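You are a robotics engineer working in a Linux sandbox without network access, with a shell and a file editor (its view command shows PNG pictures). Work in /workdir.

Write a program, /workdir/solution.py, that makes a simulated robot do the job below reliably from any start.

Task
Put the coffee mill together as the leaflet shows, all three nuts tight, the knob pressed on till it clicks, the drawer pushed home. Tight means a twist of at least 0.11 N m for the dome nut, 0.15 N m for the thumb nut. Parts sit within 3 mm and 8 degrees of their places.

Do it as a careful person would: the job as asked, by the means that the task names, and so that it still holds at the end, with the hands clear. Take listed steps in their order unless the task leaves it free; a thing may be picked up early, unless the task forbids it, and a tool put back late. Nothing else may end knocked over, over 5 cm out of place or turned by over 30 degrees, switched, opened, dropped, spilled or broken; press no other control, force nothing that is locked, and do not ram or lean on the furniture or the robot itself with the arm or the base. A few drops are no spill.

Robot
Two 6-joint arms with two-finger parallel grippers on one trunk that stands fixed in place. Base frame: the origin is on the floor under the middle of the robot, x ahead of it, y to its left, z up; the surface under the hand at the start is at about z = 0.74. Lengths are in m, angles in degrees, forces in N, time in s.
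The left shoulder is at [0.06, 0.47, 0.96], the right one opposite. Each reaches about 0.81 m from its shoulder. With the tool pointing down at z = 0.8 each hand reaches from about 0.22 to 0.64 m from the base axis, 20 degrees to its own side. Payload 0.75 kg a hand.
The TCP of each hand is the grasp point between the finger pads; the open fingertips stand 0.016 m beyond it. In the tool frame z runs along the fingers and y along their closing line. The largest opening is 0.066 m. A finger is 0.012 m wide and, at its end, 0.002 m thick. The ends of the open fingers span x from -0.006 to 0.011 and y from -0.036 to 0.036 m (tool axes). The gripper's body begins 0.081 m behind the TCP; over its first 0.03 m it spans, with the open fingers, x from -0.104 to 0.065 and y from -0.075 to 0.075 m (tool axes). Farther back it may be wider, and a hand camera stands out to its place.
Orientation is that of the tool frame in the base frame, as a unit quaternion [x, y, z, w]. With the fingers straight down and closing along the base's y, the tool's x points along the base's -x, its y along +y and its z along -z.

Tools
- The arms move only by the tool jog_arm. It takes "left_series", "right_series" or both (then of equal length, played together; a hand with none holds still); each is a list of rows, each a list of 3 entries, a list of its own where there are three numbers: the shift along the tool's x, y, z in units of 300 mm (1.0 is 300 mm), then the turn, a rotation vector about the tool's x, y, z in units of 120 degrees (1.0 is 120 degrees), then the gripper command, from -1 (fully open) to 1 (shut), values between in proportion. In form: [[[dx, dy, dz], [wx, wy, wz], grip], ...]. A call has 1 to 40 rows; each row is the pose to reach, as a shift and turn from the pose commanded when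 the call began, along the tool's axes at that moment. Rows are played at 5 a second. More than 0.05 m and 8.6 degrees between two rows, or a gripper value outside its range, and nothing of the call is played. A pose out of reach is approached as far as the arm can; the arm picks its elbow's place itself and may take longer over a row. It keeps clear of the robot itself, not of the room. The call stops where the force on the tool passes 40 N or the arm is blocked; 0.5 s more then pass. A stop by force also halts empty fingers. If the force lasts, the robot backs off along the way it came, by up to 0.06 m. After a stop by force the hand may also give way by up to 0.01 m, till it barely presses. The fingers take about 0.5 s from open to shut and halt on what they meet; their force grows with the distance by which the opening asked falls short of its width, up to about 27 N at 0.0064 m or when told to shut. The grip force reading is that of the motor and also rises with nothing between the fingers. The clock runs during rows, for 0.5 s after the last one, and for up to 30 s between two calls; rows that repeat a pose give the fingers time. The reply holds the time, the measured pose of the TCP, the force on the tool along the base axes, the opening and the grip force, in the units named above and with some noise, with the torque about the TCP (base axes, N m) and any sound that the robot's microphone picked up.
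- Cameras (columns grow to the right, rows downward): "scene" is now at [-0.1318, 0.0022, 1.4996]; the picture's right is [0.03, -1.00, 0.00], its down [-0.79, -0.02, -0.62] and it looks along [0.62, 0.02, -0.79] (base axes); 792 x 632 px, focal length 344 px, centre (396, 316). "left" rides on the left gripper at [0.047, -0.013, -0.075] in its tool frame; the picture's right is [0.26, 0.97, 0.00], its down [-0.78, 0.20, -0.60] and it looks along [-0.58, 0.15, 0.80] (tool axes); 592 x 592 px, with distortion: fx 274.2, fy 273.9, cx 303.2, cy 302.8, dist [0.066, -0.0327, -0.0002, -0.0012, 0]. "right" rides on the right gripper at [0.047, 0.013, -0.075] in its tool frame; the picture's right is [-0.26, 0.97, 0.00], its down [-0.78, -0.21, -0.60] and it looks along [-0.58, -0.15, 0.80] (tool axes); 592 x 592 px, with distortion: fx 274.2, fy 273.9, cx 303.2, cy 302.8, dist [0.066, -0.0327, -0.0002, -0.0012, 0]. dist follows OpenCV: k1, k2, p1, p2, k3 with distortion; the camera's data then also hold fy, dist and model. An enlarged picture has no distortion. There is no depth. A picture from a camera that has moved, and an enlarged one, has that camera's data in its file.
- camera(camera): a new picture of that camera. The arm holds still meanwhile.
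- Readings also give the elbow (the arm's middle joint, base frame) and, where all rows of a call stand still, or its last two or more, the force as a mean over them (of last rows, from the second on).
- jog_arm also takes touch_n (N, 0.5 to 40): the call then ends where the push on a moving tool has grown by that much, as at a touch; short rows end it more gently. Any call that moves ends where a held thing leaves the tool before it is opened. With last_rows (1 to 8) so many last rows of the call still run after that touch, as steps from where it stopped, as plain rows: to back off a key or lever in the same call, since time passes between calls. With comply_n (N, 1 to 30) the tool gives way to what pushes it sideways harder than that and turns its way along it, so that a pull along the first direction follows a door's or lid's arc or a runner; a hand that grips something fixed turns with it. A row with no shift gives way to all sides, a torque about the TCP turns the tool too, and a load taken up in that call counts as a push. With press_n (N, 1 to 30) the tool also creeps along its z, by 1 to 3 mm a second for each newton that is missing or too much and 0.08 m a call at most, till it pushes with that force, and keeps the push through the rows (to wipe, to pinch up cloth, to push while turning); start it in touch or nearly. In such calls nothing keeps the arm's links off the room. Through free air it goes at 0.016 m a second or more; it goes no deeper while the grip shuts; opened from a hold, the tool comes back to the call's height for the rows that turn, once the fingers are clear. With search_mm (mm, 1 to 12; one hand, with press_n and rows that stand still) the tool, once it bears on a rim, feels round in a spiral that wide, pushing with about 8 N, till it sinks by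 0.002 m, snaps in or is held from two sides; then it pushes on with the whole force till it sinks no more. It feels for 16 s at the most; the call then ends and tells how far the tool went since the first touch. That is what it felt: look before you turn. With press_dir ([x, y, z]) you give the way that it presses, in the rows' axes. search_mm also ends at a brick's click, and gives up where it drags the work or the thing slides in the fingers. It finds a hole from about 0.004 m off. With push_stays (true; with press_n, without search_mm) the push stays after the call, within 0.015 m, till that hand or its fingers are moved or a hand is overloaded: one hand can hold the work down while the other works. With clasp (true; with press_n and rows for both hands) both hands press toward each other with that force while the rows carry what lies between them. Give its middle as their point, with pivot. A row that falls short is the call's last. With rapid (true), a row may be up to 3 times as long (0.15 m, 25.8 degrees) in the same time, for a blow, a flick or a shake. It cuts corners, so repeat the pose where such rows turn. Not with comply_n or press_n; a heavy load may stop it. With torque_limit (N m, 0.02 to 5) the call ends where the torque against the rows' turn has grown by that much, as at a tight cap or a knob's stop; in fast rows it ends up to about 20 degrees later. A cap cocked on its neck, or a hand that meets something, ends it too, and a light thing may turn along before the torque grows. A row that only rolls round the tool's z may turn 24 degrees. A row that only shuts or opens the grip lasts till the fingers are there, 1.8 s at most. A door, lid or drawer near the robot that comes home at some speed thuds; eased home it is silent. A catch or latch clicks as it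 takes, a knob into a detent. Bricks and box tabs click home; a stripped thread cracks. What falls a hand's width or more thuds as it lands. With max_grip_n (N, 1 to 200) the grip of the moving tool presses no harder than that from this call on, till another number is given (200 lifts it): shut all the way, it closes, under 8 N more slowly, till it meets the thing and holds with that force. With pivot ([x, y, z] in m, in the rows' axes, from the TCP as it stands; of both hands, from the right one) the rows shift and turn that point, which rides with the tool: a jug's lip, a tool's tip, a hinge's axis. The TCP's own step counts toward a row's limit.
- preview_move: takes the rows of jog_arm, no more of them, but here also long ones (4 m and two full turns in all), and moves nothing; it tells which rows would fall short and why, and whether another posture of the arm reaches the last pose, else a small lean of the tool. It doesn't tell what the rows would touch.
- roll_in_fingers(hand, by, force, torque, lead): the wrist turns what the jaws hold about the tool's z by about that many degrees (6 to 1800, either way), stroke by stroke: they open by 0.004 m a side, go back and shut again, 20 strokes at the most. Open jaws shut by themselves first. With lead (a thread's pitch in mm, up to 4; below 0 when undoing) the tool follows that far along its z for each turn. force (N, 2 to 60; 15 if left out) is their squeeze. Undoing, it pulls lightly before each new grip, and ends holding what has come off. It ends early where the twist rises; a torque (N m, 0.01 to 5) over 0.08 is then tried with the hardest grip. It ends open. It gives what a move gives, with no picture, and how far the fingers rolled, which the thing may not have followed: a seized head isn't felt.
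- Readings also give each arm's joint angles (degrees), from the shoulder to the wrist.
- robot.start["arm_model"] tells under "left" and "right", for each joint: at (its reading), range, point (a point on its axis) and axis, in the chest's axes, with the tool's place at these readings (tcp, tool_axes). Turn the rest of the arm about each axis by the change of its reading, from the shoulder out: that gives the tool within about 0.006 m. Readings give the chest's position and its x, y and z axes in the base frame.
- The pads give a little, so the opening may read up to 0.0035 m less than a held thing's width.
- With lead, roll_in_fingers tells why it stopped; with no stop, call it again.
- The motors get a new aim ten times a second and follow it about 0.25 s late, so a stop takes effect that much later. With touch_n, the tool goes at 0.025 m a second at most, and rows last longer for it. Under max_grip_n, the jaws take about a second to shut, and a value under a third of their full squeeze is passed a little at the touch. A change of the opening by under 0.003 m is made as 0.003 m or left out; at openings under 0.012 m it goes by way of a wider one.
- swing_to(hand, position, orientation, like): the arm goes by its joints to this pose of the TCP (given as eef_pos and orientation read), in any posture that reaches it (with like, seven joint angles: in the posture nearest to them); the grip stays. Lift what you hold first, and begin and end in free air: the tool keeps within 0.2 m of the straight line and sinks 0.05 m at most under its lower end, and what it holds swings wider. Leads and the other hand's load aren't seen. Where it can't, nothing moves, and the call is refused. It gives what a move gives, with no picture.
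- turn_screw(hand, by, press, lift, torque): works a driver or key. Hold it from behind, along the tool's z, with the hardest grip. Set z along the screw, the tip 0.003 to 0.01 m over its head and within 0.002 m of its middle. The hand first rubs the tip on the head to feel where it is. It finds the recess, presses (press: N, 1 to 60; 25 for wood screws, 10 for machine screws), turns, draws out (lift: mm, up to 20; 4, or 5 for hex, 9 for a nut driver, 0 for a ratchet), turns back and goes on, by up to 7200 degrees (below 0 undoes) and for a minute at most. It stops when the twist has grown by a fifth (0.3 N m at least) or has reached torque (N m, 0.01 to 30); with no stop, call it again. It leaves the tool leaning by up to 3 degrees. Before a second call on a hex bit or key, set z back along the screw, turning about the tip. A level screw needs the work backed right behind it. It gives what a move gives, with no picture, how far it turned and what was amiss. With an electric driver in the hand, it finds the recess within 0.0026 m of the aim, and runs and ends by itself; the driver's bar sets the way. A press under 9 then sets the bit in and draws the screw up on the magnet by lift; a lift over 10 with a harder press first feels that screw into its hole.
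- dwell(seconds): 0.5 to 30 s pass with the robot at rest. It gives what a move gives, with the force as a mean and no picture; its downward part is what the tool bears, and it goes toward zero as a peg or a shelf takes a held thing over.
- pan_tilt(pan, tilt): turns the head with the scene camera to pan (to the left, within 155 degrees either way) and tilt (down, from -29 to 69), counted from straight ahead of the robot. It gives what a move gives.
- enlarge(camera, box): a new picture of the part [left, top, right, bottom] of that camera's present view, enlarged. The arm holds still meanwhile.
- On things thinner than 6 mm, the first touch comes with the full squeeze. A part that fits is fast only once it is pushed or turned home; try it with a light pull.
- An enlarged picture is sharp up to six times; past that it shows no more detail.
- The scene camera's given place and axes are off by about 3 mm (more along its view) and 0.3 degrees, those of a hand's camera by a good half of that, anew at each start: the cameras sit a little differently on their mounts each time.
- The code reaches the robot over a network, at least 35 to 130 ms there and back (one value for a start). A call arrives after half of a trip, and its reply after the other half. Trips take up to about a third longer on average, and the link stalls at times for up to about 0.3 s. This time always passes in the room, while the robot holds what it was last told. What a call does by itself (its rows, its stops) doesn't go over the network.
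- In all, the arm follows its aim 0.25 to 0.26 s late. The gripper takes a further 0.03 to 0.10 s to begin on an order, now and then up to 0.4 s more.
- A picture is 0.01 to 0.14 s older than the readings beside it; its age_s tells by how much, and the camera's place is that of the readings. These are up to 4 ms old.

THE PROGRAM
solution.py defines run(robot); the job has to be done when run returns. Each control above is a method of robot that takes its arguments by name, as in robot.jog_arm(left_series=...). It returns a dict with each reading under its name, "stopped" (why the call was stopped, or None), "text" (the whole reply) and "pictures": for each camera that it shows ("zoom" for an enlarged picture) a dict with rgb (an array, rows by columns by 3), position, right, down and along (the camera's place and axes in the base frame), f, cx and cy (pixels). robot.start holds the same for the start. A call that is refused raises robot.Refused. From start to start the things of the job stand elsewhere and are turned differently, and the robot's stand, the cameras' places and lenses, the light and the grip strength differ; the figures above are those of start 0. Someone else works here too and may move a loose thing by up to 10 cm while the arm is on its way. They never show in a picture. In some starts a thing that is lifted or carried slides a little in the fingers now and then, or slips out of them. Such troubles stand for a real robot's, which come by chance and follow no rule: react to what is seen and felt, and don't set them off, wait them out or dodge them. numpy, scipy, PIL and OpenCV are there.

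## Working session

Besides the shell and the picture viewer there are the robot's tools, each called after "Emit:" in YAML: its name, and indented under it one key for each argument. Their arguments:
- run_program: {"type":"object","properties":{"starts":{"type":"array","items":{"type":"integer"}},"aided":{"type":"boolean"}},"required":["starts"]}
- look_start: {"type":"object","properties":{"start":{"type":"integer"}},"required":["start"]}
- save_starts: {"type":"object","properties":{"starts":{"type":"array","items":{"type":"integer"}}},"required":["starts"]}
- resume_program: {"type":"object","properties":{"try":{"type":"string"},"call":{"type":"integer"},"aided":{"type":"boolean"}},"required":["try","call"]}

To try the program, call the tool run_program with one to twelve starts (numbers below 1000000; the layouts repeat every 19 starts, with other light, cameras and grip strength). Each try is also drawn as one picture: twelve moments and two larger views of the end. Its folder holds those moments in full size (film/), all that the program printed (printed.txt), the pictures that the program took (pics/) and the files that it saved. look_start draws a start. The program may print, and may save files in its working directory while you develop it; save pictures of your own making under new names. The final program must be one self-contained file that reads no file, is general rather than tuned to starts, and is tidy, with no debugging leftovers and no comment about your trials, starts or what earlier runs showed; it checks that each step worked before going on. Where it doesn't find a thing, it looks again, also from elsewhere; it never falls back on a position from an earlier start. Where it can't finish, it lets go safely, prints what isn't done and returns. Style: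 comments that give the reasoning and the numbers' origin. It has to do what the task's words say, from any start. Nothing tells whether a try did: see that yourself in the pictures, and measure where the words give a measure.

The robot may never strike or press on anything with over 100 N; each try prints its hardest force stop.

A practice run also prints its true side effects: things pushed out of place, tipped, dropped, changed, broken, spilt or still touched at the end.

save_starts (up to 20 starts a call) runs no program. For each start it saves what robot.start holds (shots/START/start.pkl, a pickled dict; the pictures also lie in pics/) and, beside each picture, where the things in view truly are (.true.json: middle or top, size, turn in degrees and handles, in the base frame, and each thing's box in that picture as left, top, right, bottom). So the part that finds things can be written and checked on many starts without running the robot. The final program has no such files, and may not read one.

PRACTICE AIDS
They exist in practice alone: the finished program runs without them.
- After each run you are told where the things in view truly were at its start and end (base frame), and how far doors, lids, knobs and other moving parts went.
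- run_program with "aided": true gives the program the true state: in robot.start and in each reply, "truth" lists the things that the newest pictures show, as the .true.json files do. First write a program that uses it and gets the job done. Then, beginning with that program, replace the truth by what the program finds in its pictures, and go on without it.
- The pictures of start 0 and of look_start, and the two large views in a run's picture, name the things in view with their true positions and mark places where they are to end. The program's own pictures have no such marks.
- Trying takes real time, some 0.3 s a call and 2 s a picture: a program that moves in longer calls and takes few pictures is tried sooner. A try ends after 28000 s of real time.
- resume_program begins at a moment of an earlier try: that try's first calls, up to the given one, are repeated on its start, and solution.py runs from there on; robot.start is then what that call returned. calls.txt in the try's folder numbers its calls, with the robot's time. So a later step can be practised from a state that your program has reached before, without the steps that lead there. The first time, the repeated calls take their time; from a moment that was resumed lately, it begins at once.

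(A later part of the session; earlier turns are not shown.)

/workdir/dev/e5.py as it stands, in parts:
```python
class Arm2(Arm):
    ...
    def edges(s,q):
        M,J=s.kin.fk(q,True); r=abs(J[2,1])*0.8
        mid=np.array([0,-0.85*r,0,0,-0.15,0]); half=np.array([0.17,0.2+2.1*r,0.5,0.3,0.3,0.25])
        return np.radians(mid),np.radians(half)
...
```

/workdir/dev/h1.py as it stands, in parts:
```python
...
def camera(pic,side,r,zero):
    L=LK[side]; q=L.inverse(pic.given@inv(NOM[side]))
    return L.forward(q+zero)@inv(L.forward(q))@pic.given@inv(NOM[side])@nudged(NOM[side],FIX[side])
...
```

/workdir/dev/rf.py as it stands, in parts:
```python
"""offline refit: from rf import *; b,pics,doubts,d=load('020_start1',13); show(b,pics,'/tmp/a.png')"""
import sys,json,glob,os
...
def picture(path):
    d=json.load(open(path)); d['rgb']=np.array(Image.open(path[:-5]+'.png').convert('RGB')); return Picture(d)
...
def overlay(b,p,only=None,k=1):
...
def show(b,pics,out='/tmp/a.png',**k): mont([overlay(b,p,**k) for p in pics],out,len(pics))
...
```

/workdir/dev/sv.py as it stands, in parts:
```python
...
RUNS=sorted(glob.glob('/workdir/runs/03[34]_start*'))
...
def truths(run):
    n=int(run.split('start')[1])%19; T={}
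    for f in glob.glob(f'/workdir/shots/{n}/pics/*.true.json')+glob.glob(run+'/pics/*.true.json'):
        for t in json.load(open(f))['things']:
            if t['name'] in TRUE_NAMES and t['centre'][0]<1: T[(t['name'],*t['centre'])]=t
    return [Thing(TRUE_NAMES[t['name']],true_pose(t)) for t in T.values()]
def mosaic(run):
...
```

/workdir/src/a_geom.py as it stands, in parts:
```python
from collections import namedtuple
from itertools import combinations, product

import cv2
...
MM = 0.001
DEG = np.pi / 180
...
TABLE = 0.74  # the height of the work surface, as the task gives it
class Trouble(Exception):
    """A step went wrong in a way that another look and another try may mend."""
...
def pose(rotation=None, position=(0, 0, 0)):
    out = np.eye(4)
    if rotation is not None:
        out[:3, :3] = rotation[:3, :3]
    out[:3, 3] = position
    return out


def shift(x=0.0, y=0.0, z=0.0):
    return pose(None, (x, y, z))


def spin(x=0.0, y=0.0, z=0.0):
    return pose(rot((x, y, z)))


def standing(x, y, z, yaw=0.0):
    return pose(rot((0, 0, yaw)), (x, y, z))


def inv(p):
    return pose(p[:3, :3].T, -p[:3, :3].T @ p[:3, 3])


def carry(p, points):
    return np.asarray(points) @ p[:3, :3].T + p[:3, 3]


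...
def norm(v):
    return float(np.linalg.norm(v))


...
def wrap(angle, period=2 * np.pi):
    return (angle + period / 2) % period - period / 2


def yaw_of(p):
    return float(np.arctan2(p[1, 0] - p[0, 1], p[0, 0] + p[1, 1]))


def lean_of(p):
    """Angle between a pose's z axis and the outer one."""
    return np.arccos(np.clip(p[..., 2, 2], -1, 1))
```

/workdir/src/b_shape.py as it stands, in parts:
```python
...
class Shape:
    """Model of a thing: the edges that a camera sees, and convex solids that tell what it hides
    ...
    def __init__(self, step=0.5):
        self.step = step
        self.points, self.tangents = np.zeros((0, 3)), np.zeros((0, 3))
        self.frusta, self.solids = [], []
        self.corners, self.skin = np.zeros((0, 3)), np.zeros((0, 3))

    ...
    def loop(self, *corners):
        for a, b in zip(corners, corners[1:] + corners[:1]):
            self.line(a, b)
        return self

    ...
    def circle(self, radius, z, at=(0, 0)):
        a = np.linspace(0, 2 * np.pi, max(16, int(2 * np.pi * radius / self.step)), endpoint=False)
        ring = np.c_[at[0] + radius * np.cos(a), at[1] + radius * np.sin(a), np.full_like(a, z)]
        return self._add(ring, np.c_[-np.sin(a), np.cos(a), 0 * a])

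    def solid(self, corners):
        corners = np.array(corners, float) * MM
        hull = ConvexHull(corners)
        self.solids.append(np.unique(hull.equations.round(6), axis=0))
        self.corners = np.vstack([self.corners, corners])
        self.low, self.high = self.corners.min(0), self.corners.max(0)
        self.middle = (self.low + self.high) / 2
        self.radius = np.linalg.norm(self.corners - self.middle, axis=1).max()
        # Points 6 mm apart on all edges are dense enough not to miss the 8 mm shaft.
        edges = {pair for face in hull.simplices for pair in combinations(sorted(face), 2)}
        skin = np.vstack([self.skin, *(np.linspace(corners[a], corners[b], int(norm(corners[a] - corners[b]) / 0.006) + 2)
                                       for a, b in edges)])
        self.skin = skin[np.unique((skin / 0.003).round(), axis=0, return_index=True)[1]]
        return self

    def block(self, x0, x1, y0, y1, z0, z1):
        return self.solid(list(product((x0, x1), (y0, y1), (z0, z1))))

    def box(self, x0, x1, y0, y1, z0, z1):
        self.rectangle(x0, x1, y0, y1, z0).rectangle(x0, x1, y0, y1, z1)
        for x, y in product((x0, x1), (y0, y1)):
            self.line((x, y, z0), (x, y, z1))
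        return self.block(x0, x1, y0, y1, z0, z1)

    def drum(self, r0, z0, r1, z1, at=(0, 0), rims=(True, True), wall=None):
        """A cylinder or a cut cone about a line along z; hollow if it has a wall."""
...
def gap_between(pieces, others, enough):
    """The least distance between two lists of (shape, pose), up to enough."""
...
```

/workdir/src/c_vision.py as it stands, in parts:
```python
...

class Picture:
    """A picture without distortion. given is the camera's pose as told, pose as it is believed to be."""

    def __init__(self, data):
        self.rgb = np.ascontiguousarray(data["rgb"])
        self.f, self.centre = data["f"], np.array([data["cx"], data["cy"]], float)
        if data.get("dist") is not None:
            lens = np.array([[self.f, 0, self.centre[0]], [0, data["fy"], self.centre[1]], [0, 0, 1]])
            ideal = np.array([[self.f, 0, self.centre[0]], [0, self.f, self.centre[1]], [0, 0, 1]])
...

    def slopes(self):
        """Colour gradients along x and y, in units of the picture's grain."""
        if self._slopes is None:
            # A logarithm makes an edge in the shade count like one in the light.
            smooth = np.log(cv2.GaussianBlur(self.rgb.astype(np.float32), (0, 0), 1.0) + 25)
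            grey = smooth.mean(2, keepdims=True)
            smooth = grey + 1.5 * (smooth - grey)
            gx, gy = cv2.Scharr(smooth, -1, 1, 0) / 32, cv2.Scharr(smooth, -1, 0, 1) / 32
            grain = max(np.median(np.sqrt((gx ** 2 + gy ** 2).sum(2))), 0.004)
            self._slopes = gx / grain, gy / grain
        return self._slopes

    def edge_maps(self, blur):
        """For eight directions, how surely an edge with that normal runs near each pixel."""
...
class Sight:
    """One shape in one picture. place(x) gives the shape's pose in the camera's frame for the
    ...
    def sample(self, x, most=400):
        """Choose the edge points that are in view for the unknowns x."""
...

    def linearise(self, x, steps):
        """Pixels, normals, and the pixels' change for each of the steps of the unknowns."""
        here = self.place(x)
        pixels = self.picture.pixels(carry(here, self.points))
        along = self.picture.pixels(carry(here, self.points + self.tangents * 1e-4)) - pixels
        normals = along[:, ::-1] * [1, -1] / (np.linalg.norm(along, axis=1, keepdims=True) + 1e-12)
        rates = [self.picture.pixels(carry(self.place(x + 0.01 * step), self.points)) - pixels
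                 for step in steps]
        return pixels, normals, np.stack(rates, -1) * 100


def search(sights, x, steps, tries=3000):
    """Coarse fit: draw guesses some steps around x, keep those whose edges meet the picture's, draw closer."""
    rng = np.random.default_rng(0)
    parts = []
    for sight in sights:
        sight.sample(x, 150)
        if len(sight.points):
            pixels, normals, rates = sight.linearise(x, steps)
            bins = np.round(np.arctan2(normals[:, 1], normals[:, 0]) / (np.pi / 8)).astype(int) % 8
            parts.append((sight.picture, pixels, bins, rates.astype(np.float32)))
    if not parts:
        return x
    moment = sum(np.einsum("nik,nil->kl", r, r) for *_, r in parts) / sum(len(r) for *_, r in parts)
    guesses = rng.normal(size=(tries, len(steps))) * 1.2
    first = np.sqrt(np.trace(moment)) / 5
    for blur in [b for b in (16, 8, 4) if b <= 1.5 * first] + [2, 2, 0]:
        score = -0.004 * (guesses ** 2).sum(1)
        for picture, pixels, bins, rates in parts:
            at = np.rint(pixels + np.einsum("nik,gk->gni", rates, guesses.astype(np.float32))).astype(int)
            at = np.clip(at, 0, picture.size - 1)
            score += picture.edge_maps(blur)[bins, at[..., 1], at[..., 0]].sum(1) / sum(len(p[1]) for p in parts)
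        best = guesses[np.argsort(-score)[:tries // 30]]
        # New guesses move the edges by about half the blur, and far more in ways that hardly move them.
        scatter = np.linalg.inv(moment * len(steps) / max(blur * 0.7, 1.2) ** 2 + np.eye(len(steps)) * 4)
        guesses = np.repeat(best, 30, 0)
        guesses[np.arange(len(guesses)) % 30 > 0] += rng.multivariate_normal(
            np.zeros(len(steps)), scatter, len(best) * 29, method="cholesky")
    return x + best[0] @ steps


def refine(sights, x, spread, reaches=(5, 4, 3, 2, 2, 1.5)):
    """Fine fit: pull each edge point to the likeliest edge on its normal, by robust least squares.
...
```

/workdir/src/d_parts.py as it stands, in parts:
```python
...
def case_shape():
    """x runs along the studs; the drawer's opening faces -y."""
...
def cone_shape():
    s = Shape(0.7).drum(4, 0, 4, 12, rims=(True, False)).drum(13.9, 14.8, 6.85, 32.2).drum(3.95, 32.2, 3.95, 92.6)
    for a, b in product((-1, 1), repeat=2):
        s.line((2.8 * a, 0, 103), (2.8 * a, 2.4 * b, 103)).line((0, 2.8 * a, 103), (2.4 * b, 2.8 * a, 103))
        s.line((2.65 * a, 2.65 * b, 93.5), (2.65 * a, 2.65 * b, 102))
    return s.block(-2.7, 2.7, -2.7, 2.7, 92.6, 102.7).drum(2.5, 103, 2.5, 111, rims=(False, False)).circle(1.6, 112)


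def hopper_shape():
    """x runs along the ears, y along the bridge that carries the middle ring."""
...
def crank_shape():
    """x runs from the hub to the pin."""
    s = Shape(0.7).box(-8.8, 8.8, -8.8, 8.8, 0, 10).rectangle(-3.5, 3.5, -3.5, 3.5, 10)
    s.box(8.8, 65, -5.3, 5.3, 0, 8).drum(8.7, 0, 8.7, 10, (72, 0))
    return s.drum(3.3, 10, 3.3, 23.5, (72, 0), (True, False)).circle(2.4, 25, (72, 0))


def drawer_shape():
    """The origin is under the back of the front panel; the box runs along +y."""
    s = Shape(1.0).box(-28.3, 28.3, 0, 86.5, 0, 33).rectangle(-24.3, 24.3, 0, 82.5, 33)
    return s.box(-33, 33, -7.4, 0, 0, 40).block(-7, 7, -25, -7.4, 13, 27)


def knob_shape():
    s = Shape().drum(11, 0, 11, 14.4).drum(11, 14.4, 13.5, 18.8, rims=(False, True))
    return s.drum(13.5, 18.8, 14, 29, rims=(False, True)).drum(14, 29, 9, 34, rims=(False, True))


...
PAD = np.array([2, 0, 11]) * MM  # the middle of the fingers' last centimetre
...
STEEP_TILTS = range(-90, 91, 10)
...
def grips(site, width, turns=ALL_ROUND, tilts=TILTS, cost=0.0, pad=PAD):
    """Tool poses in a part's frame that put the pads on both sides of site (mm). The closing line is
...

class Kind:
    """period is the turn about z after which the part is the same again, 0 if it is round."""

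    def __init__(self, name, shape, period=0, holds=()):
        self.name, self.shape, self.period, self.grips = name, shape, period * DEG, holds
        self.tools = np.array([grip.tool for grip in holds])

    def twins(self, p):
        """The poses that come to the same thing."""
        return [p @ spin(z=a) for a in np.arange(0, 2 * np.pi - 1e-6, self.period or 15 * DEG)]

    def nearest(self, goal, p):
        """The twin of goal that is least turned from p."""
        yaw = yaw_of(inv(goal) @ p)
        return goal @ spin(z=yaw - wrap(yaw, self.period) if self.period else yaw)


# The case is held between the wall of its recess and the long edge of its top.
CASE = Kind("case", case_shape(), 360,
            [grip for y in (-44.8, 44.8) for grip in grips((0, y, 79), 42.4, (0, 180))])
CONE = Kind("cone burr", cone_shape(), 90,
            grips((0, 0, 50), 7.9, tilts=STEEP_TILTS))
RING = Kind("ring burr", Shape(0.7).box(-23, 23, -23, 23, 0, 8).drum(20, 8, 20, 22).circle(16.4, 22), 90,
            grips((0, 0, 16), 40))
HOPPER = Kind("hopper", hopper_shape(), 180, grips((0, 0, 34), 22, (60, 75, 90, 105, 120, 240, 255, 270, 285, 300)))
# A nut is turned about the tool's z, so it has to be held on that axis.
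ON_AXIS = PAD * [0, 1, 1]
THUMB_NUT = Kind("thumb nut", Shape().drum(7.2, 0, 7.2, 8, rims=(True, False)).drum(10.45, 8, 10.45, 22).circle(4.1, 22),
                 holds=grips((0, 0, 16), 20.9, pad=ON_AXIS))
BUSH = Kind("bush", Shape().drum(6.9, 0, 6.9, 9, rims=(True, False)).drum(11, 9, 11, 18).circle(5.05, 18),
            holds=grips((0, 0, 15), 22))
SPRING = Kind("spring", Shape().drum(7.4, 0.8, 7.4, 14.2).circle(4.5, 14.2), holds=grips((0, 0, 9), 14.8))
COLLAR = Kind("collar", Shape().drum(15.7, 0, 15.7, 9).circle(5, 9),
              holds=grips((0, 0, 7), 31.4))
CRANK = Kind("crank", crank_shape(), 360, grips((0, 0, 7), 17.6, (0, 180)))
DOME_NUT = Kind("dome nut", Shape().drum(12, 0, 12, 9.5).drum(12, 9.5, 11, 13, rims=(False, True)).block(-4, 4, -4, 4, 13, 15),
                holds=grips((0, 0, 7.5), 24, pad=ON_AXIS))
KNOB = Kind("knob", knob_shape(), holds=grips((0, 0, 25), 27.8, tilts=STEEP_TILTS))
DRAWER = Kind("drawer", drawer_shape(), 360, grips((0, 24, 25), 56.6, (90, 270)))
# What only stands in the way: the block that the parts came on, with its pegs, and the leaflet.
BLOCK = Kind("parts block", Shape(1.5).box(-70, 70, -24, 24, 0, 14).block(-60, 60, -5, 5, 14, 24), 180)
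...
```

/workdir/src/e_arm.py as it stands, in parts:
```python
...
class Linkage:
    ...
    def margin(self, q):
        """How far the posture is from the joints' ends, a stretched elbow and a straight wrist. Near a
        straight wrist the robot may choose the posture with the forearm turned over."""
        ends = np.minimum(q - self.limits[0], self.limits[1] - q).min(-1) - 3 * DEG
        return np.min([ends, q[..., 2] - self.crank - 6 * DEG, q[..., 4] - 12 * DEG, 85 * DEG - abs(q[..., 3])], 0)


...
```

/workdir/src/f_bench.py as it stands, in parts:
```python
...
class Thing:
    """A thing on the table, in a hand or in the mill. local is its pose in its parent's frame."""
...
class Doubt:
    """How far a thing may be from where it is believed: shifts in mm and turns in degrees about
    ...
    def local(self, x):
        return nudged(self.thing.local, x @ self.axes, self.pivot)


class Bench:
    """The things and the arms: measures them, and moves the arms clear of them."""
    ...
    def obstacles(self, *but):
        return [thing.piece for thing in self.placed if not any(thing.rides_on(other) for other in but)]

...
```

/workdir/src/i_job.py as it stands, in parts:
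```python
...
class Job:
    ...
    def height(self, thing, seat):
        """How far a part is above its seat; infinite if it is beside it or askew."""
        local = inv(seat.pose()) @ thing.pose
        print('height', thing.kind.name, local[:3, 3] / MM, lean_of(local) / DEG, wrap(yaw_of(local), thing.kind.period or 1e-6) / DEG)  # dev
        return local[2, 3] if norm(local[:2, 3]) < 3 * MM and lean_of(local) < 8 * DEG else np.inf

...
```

```bash
cd /workdir; python - <<'E'
import re
def sub(f,a,b,n=1):
    s=open(f).read(); assert a in s,(f,a); open(f,'w').write(s.replace(a,b) if n==0 else s.replace(a,b,n))
sub('src/a_geom.py','from collections import namedtuple\n','from collections import namedtuple\nfrom copy import copy\n')
sub('src/b_shape.py','self.frusta, self.solids = [], []','self.frusta, self.solids, self.lumps = [], [], []')
sub('src/b_shape.py','        self.corners = np.vstack([self.corners, corners])\n','        self.lumps.append(corners)\n        self.corners = np.vstack([self.corners, corners])\n')
sub('src/c_vision.py','''    def slopes(self):''','''    def around(self, point, radius, size):
        """The part of the picture round a point, shrunk if need be so that radius is size pixels."""
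        point = carry(inv(self.pose), point)
        reach = self.f * radius / point[2]
        low, high = (np.clip(self.pixels(point) + side * (1.8 * reach + 12), [0, 0], self.size).astype(int) for side in (-1, 1))
        part, scale = copy(self), min(size / reach, 1)
        part.rgb = cv2.resize(self.rgb[low[1]:high[1], low[0]:high[0]], None, fx=scale, fy=scale, interpolation=cv2.INTER_AREA)
        part.f, part.centre = self.f * scale, (self.centre - low + 0.5) * scale - 0.5
        part.size, part._slopes, part._maps = np.array(part.rgb.shape[1::-1]), None, None
        return part

    def colours(self):
        """A mask for each of the parts' colours. The light is evened out on the table's wood first.
        Hues are in degrees; the limits lie between those that the materials show."""
        def split(rgb):
            hue, saturation, value = cv2.split(cv2.cvtColor(rgb, cv2.COLOR_RGB2HSV))
            return (hue + 60) % 360 - 60, saturation, value

        smooth = cv2.GaussianBlur(self.rgb.astype(np.float32), (0, 0), 1.0)
        h, s, v = split(smooth)
        wood = (h > 28) & (h < 46) & (s > 0.35) & (s < 0.75) & (v > 80)
        if wood.mean() > 0.02:
            h, s, v = split(smooth * (np.float32([150, 115, 68]) / np.median(smooth[wood], 0)))
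        return {"wood": (h > 30) & (h < 44) & (s > 0.38) & (s < 0.8) & (v > 70),
                "black": (v < 65) & (s * v < 22),
                "grey": ((s < 0.3) | (h > 160) & (h < 240)) & (v > 65),
                "red": (h > -20) & (h < 14) & (s > 0.5) & (v > 50),
                "brown": (h > 8) & (h < 29) & (s > 0.3) & (s * v > 22) & (v > 45),
                "brass": (h > 35) & (h < 58) & (s > 0.62) & (s * v > 95)}

    def covered(self, pieces):
        """Mask of the pixels that show the pieces, given as (shape, pose)."""
        mask = np.zeros(self.rgb.shape[:2], np.uint8)
        for shape, at in pieces:
            for corners in (carry(inv(self.pose) @ at, lump) for lump in shape.lumps):
                if (corners[:, 2] > 0.005).sum() > 2:
                    cv2.fillConvexPoly(mask, cv2.convexHull(self.pixels(corners[corners[:, 2] > 0.005]).astype(np.int32)), 1)
        return mask

    def from_above(self, mask, height, cell):
        """A mask as it maps onto a level plane, in cells of that size; rows count along x from FIELD's corner."""
        plane = (inv(self.pose) @ shift(*FIELD[0], height))[:3, [1, 0, 3]] * [cell, cell, 1]
        lens = np.array([[self.f, 0, self.centre[0]], [0, self.f, self.centre[1]], [0, 0, 1]])
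        size = tuple(int(n) for n in np.ptp(FIELD, axis=0)[::-1] / cell)
        flat = cv2.warpPerspective(mask.astype(np.float32), lens @ plane, size, flags=cv2.INTER_LINEAR | cv2.WARP_INVERSE_MAP)
        return flat * (plane[2, 0] * np.arange(size[0]) + plane[2, 1] * np.arange(size[1])[:, None] + plane[2, 2] > 0.02)

    def slopes(self):''')
sub('src/c_vision.py','''class Picture:''','''FIELD = np.array([[0.15, -0.7], [1.0, 0.8]])  # corners of the area in which things are sought


class Picture:''')
sub('src/c_vision.py','''    def linearise(self''','''    def likeness(self, x, blur, moves=np.zeros((1, 2))):
        """How well the chosen points lie on the picture's edges, for each move of them in pixels."""
        pixels, normals, _ = self.linearise(x, np.zeros((1, len(x))))
        at = np.clip(np.rint(pixels + moves[:, None]).astype(int), 0, self.picture.size - 1)
        return self.picture.edge_maps(blur)[direction_bins(normals), at[..., 1], at[..., 0]].sum(1) / max(len(pixels), 8)

    def linearise(self''')
sub('src/c_vision.py','''            bins = np.round(np.arctan2(normals[:, 1], normals[:, 0]) / (np.pi / 8)).astype(int) % 8
            parts.append((sight.picture, pixels, bins, rates.astype(np.float32)))''','''            parts.append((sight.picture, pixels, direction_bins(normals), rates.astype(np.float32)))''')
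sub('src/c_vision.py','''def search(''','''def direction_bins(normals):
    return np.round(np.arctan2(normals[:, 1], normals[:, 0]) / (np.pi / 8)).astype(int) % 8


def search(''')
s=open('src/d_parts.py').read()
s=s[:s.index('class Kind:')]+'''class Kind:
    """A sort of thing. period is the turn about z after which it is the same again, 0 if it is round.
    mark = (colour, radius, point) names a patch of colour by which it is first spotted. leans are the
    turns about y, from upright, in which it can rest on the table. A part is held at hold = (height,
    width); one that may have fallen over also gets grips from all sides, at its middle."""

    def __init__(self, name, shape, period, mark, holds=(), leans=(0,), all_round=()):
        self.name, self.shape, self.period = name, shape, period * DEG
        self.colour, self.patch, self.mark = mark[0], mark[1] * MM, np.array(mark[2]) * MM
        self.grips, self.lying_grips = holds, all_round or holds
        rests = [spin(y=lean * DEG) for lean in leans]
        self.rests = [shift(z=-carry(rest, shape.corners)[:, 2].min()) @ rest for rest in rests]

    def twins(self, p):
        """The poses that come to the same thing."""
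        return [p @ spin(z=a) for a in np.arange(0, 2 * np.pi - 1e-6, self.period or 15 * DEG)]

    def nearest(self, goal, p):
        """The twin of goal that is least turned from p."""
        yaw = yaw_of(inv(goal) @ p)
        return goal @ spin(z=yaw - wrap(yaw, self.period) if self.period else yaw)


def all_sides(height, width):
    """Grips for a part that lies on its side or on its head, with the closing line along its y."""
    return grips((0, 0, height), width, (0, 180), range(-180, 180, 10))


# The case is held between the wall of its recess and the long edge of its top.
CASE = Kind("case", case_shape(), 360, ("brown", 45, (0, 0, 80)),
            [grip for y in (-44.8, 44.8) for grip in grips((0, y, 79), 42.4, (0, 180))])
OPENING = Shape(1.5).loop((-29, -62, 8), (-29, -62, 45), (29, -62, 45), (29, -62, 8))
CONE = Kind("cone burr", cone_shape(), 90, ("grey", 3, (0, 0, 105)),
            grips((0, 0, 50), 7.9, tilts=STEEP_TILTS), (0, 96.5), all_sides(50, 7.9))
RING = Kind("ring burr", Shape(0.7).box(-23, 23, -23, 23, 0, 8).drum(20, 8, 20, 22).circle(16.4, 22), 90,
            ("grey", 20, (0, 0, 14)), grips((0, 0, 16), 40), (0, 102, 180), all_sides(4, 46))
HOPPER = Kind("hopper", hopper_shape(), 180, ("brown", 30, (0, 0, 25)),
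              grips((0, 0, 34), 22, (60, 75, 90, 105, 120, 240, 255, 270, 285, 300)))
# A nut is turned about the tool's z, so it has to be held on that axis.
ON_AXIS = PAD * [0, 1, 1]
THUMB_NUT = Kind("thumb nut", Shape().drum(7.2, 0, 7.2, 8, rims=(True, False)).drum(10.45, 8, 10.45, 22).circle(4.1, 22), 0,
                 ("brass", 8, (0, 0, 17)), grips((0, 0, 16), 20.9, pad=ON_AXIS), (0, 90, 180), all_sides(14, 20.9))
BUSH = Kind("bush", Shape().drum(6.9, 0, 6.9, 9, rims=(True, False)).drum(11, 9, 11, 18).circle(5.05, 18), 0,
            ("brass", 8, (0, 0, 15)), grips((0, 0, 15), 22), (0, 90, 180), all_sides(13, 22))
SPRING = Kind("spring", Shape().drum(7.4, 0.8, 7.4, 14.2).circle(4.5, 14.2), 0,
              ("grey", 6, (0, 0, 9)), grips((0, 0, 9), 14.8), (0, 90), all_sides(8, 14.8))
COLLAR = Kind("collar", Shape().drum(15.7, 0, 15.7, 9).circle(5, 9), 0, ("black", 12, (0, 0, 6)), grips((0, 0, 7), 31.4))
CRANK = Kind("crank", crank_shape(), 360, ("black", 25, (36, 0, 5)), grips((0, 0, 7), 17.6, (0, 180)))
DOME_NUT = Kind("dome nut", Shape().drum(12, 0, 12, 9.5).drum(12, 9.5, 11, 13, rims=(False, True)).block(-4, 4, -4, 4, 13, 15),
                0, ("grey", 9, (0, 0, 13)), grips((0, 0, 7.5), 24, pad=ON_AXIS), (0, 90, 180), all_sides(6, 24))
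KNOB = Kind("knob", knob_shape(), 0, ("red", 12, (0, 0, 19)), grips((0, 0, 25), 27.8), (82, 0, 180), all_sides(24, 27.8))
DRAWER = Kind("drawer", drawer_shape(), 360, ("brown", 16, (0, -4, 33)), grips((0, 24, 25), 56.6, (90, 270)))
# What only stands in the way: the block that the parts came on, with its pegs, and the leaflet on its stand.
BLOCK = Kind("parts block", Shape(1.5).box(-70, 70, -24, 24, 0, 14).block(-60, 60, -5, 5, 14, 24), 180, ("grey", 35, (0, 0, 14)))
LEAFLET = Kind("leaflet", Shape(4).loop((-210, -97, 1), (210, -97, 1), (210, 44, 263), (-210, 44, 263))
               .solid([(x, *yz) for x in (-210, 210) for yz in ((-97, 0), (44, 263), (96, 0))]), 360, ("grey", 110, (0, -25, 130)))
'''
open('src/d_parts.py','w').write(s)
E
cat > src/g_survey.py <<'E'


# ---------------------------------------------------------------- finding things

class Survey:
    """Finds the table, and on it the things whose place is not known."""

    # Large things come first: what they cover is then no longer mistaken for a small thing.
    ROUNDS = ((LEAFLET,), (CASE,), (HOPPER, BLOCK), (DRAWER, KNOB, RING, CRANK),
              (CONE, COLLAR, DOME_NUT, SPRING, BUSH, THUMB_NUT, THUMB_NUT))

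    def __init__(self, bench):
        self.bench, self.edges = bench, None
        bench.things = [Thing(kind) for kinds in self.ROUNDS for kind in kinds]

    def on_table(self, points, margin):
        """Which of the points are over the table, by at least margin."""
        return (points[..., :2] @ self.edges[:, :2].T + self.edges[:, 2] < -margin).all(-1)

    def scene(self):
        """The table as the scene camera sees it, pieced together from four times enlarged tiles."""
        robot = self.bench.robot
        whole = Picture(robot.camera(camera="scene")["pictures"]["scene"])
        pixels = whole.pixels(carry(inv(whole.pose), list(product((0.18, 0.8), (-0.6, 0.7), (TABLE, TABLE + 0.1)))))
        low, high, tile = np.maximum(pixels.min(0), 0), np.minimum(pixels.max(0), whole.size), whole.size // 4
        count = np.ceil((high - low) / tile).astype(int)
        first = np.clip((low + high - count * tile) // 2, 0, whole.size - count * tile).astype(int)
        tiles = []
        for row, column in np.ndindex(*count[::-1]):
            (left, top), (right, bottom) = first + tile * (column, row), first + tile * (column + 1, row + 1)
            part = robot.enlarge(camera="scene", box=[int(n) for n in (left, top, right, bottom)])["pictures"]["zoom"]
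            # Each tile is exposed by itself, so its brighter half is matched to the whole picture.
            small = cv2.resize(part["rgb"], tuple(tile), interpolation=cv2.INTER_AREA) + 1.0
            gains = (whole.rgb[top:bottom, left:right] + 1.0) / small
            gain = np.median(gains[small.sum(2) >= np.median(small.sum(2))], 0)
            tiles.append({**part, "rgb": np.clip(part["rgb"] * gain, 0, 255).astype(np.uint8)})
        rows = [np.hstack([part["rgb"] for part in tiles[n:n + count[0]]]) for n in range(0, len(tiles), count[0])]
        return Picture({**tiles[0], "rgb": np.vstack(rows)})

    def find_table(self, picture):
        """The table's outline is the hull of the largest stretch of wood."""
        cell = 4 * MM
        wood = (picture.from_above(picture.colours()["wood"], TABLE, cell) > 0.5).astype(np.uint8)
        count, labels, stats, _ = cv2.connectedComponentsWithStats(cv2.morphologyEx(
            cv2.morphologyEx(wood, cv2.MORPH_CLOSE, np.ones((3, 3))), cv2.MORPH_OPEN, np.ones((7, 7))))
        if count < 2:
            raise Trouble("the table is not to be seen")
        self.edges = ConvexHull(np.argwhere(labels == 1 + stats[1:, cv2.CC_STAT_AREA].argmax()) * cell + FIELD[0]).equations

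    def spots(self, picture, mask, kind, height):
        """The few places where a kind's mark may be: peaks of its colour at that height."""
        cell = max(kind.patch / 6, 1.5 * MM)
        share = cv2.GaussianBlur(picture.from_above(mask, TABLE + height, cell), (0, 0), 0.7 * kind.patch / cell)
        peaks = (share > 0.06) & (share >= cv2.dilate(share, np.ones((9, 9))))
        places = (np.argwhere(peaks) * cell + FIELD[0])[np.argsort(-share[peaks])]
        places = [np.r_[place, TABLE + height] for place in places[self.on_table(places, 0)][:40]]
        return [place for n, place in enumerate(places) if all(norm(place - p) > kind.patch for p in places[:n])][:6]

    @staticmethod
    def rough(picture, kind, rest, spot):
        """The best pose with the mark near spot, by trying all turns and shifts in a small picture."""
        shape = kind.shape
        part = picture.around(spot, shape.radius + norm(kind.mark - shape.middle), 70)
        back, rest = inv(part.pose), shift(*-carry(rest, kind.mark)) @ rest
        rates = np.array([part.pixels(carry(back, spot + step)) - part.pixels(carry(back, spot)) for step in np.eye(3)[:2] * MM])
        reach = (0.9 * kind.patch + 3 * MM) / MM
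        steps = np.array(list(product(np.linspace(-reach, reach, 15), repeat=2)))
        period = kind.period if lean_of(rest) < DEG or lean_of(rest) > 179 * DEG else 2 * np.pi
        found = []
        for yaw in np.arange(0, max(period, DEG), 10 * DEG):
            at = standing(*spot, yaw) @ rest
            sight = Sight(part, shape, lambda x, at=at: back @ at)
            sight.sample(np.zeros(1), 90)
            scores = sight.likeness(np.zeros(1), 4, steps @ rates)
            found.append((scores.max(), shift(*steps[scores.argmax()] * MM) @ at))
        return max(found, key=lambda guess: guess[0])

    def fine(self, picture, kind, guess):
        """Fit a guess. Tells how well the edges then agree, and the pose."""
        middle = carry(guess, kind.shape.middle)
        part = picture.around(middle, kind.shape.radius, 150)
        back = inv(part.pose)
        doubt = Doubt(Thing(kind, guess), np.array([1, 1, 0]) * (1 + 0.04 * kind.shape.radius / MM), (0, 0, 4), middle)
        screens = [(shape, lambda x, at=back @ at: at, MM) for shape, at in self.bench.obstacles() + picture.fingers]
        sight, whole = (Sight(part, kind.shape, lambda x: back @ doubt.local(x), s) for s in (screens, []))
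        x = refine([sight], search([sight], np.zeros(3), np.diag(doubt.spread), 900), doubt.spread, (3, 2, 1.5))[0]
        sight.sample(x, 10 ** 4)
        whole.sample(x, 10 ** 4)
        # What is mostly hidden counts for less.
        shown = min(len(sight.points) / max(0.6 * len(whole.points), 1), 1)
        return sight.likeness(x, 0)[0] * shown, doubt.local(x)

    def find(self, picture):
        """Seek in a picture all things whose place is not known."""
        colours = picture.colours()
        for kinds in self.ROUNDS:
            missing = [thing for thing in self.bench.things if thing.local is None and thing.kind in kinds]
            free = cv2.dilate(picture.covered(self.bench.obstacles() + picture.fingers), np.ones((9, 9))) == 0 if missing else 0
            found = []
            for kind in {thing.kind for thing in missing}:
                guesses = [(*self.rough(picture, kind, rest, spot), number) for number, rest in enumerate(kind.rests)
                           for spot in self.spots(picture, colours[kind.colour] & free, kind, carry(rest, kind.mark)[2])]
                for _, guess, number in sorted(guesses, key=lambda g: -g[0] + 0.03 * (g[2] > 0))[:9]:
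                    score, place = self.fine(picture, kind, guess)
                    found.append((score - 0.05 * (number > 0), kind, place))
            for score, kind, place in sorted(found, key=lambda f: -f[0]):
                thing = next((thing for thing in missing if thing.kind is kind and thing.local is None), None)
                self.rated(score, kind, place, thing)  # dev
                if thing and score > 0.25 and gap_between([(kind.shape, place)], self.bench.obstacles(), 0) > -4 * MM:
                    thing.local = place
E
cat > /tmp/c.py <<'E'
exec(open('/workdir/dev/sv.py').read())
LOG=[]
Survey.rated=lambda self,*a:LOG.append(a)
for run in [RUNS[int(i)] for i in sys.argv[1:]] or RUNS:
    p=mosaic(run); T=truths(run); b=Bench.__new__(Bench); s=Survey(b); t0=time.time(); LOG.clear()
    s.find_table(p); s.find(p); dt=time.time()-t0
    def err(k,P):
        c=[t for t in T if t.kind is k]
        if not c: return -1,0,0
        t=min(c,key=lambda t:norm(t.corners.mean(0)-carry(P,k.shape.corners).mean(0)))
        e=norm(t.corners.mean(0)-carry(P,k.shape.corners).mean(0))/MM; l=lean_of(inv(t.pose)@P)/DEG
        return e,l,wrap(yaw_of(inv(t.pose)@P),k.period)/DEG if k.period and l<30 else 0
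    ok=lambda e:e[0]<11 and e[1]<15 and abs(e[2])<6
    out=[]
    for t in b.things:
        if t.local is None: out.append(t.kind.name+' MISSING'); continue
        e=err(t.kind,t.pose); sc=[l[0] for l in LOG if l[2] is t.local][0]; bad=[l[0] for l in LOG if l[1] is t.kind and not ok(err(l[1],l[2]))]
        out.append(f'{t.kind.name[:4]} {sc*100:.0f}/{max(bad+[0])*100:.0f}'+('' if ok(e) else ' BAD %.0f,%.0f,%.0f'%e))
    print(run[-2:],round(dt),'s edge',round(next(x for x in np.arange(.15,.4,.005) if s.on_table(np.array([x,0]),0)),3),' '.join(out),flush=True)
E
python /tmp/c.py
```

```text
19 10 s edge 0.235 leaf 61/0 case 67/12 hopp 73/73 BAD 11,0,1 part 88/88 BAD 12,0,0 draw 71/71 BAD 11,0,0 knob 66/44 ring 73/73 BAD 12,0,0 cran 77/30 cone 48/48 BAD 54,96,0 coll 82/20 dome 66/64 spri 56/56 BAD 11,0,0 bush 70/70 BAD 13,0,0 thum 70/70 BAD 12,0,0 thum 67/70 BAD 238,0,0
20 11 s edge 0.24 leaf 77/0 case 51/16 hopp 70/23 part 79/0 draw 60/18 knob 46/31 ring 66/41 cran 64/23 cone burr MISSING coll 75/17 dome 56/52 spri 66/44 bush 70/51 thum 69/63 thum 68/63
21 10 s edge 0.25 leaf 64/0 case 66/25 hopp 73/19 part 87/0 draw 65/11 knob 60/35 ring 78/61 cran 76/23 cone 47/47 BAD 56,96,0 coll 82/13 dome 67/57 spri 62/46 bush 73/73 BAD 181,0,0 thum 83/63 thum 74/63
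22 8 s edge 0.245 leaf 59/0 case 62/23 hopp 76/19 part 87/33 draw 73/19 knob 56/29 ring 76/63 cran 73/27 cone 34/37 BAD 92,96,0 coll 77/20 dome 70/61 spri 54/49 bush 70/67 thum 81/64 thum 69/64
23 12 s edge 0.2 leaf 87/87 BAD 67,0,180 case 54/30 hopp 74/29 part 89/0 draw 68/33 knob 48/29 ring 59/59 BAD 14,180,0 cran 70/24 cone 29/0 coll 78/25 dome 51/51 BAD 466,90,0 spri 26/26 BAD 418,90,0 bush 78/67 thum 78/74 thum 75/74
24 9 s edge 0.2 leaf 60/39 case 62/62 BAD 12,0,0 hopp 74/74 BAD 11,0,0 part 85/62 draw 58/58 BAD 11,0,0 knob 50/21 ring 70/70 BAD 11,0,1 cran 76/27 cone 45/45 BAD 26,98,0 coll 77/23 dome 61/51 spring MISSING bush 79/79 BAD 14,0,0 thum 78/72 thum 72/72 BAD 451,0,0
25 10 s edge 0.295 leaf 82/0 case 65/65 BAD 7,0,-180 hopp 79/25 part 54/0 draw 35/35 BAD 329,0,65 knob 49/33 ring 38/38 BAD 274,102,0 cran 73/35 cone 43/43 BAD 536,96,0 coll 78/40 dome 28/28 BAD 668,90,0 spri 37/37 BAD 501,90,0 bush 80/67 thum 82/74 thum 76/74
26 8 s edge 0.215 leaf 57/57 BAD 11,0,-0 case 56/13 hopp 66/19 part 81/0 draw 54/14 knob 42/25 ring 64/45 cran 68/19 cone 35/35 BAD 93,96,0 coll 74/15 dome 58/44 spri 54/54 BAD 12,0,0 bush 75/56 thum 69/64 thum 64/64 BAD 260,0,0
27 7 s edge 0.245 leaf 77/0 case 68/68 BAD 3,0,179 hopp 75/20 part 88/35 draw 67/18 knob 62/39 ring 80/63 cran 78/24 cone 25/37 BAD 930,96,0 coll 84/12 dome 66/59 spri 61/0 bush 60/60 BAD 654,0,0 thum 76/76 thum 76/76 BAD 186,0,0
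28 10 s edge 0.24 leaf 63/0 case 66/16 hopp 79/19 part 89/44 draw 69/16 knob 49/31 ring 73/50 cran 80/28 cone 50/50 BAD 55,96,0 coll 84/20 dome 68/57 spri 74/53 bush 80/68 thum 84/70 thum 81/70
29 11 s edge 0.245 leaf 69/0 case 60/22 hopp 74/20 part 89/31 draw 62/18 knob 51/31 ring 79/52 cran 75/13 cone 48/48 BAD 50,96,0 coll 79/19 dome 61/47 spri 73/49 bush 80/65 thum 78/76 thum 76/76 BAD 108,0,0
30 11 s edge 0.29 leaf 77/0 case 67/21 hopp 74/23 part 86/0 draw 66/13 knob 56/31 ring 74/54 cran 79/20 cone 38/38 BAD 53,96,0 coll 78/15 dome 66/62 spri 65/51 bush 80/67 thum 79/77 thum 77/77 BAD 117,0,0
31 10 s edge 0.25 leaf 60/0 case 71/26 hopp 76/20 part 87/31 draw 73/18 knob 51/30 ring 71/49 cran 78/29 cone 40/40 BAD 63,96,0 coll 80/22 dome 71/68 spri 55/45 bush 80/76 thum 82/78 thum 81/78
```

```bash
cd /workdir; cat > /tmp/d.py <<'E'
exec(open('/workdir/dev/sv.py').read())
Survey.rated=lambda self,*a:None
ims=[]
for run in [RUNS[int(i)] for i in sys.argv[1:]]:
    p=mosaic(run); b=Bench.__new__(Bench); s=Survey(b); s.find_table(p); s.find(p)
    im=overlay(b,p)
    g=np.stack(np.meshgrid(np.arange(.15,1,.02),np.arange(-.7,.8,.02)),-1).reshape(-1,2); g=g[s.on_table(g,0)]
    for u in p.pixels(carry(inv(p.pose),np.c_[g,0*g[:,0]+TABLE])).astype(int): cv2.circle(im,tuple(map(int,u)),2,(255,0,255),-1)
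    u=p.pixels(carry(inv(p.pose),[(.3,.6,TABLE),(.75,0,TABLE),(.22,-.5,TABLE)])).astype(int)
    im=im[max(u[1,1]-40,0):u[2,1]+10,max(u[0,0],0):u[2,0]]
    ims.append(cv2.resize(im,(1900,int(im.shape[0]*1900/im.shape[1])),interpolation=cv2.INTER_AREA))
Image.fromarray(np.vstack(ims)).save('/tmp/a.png')
E
python /tmp/d.py 4 6 1
```

```text
(no output)
```

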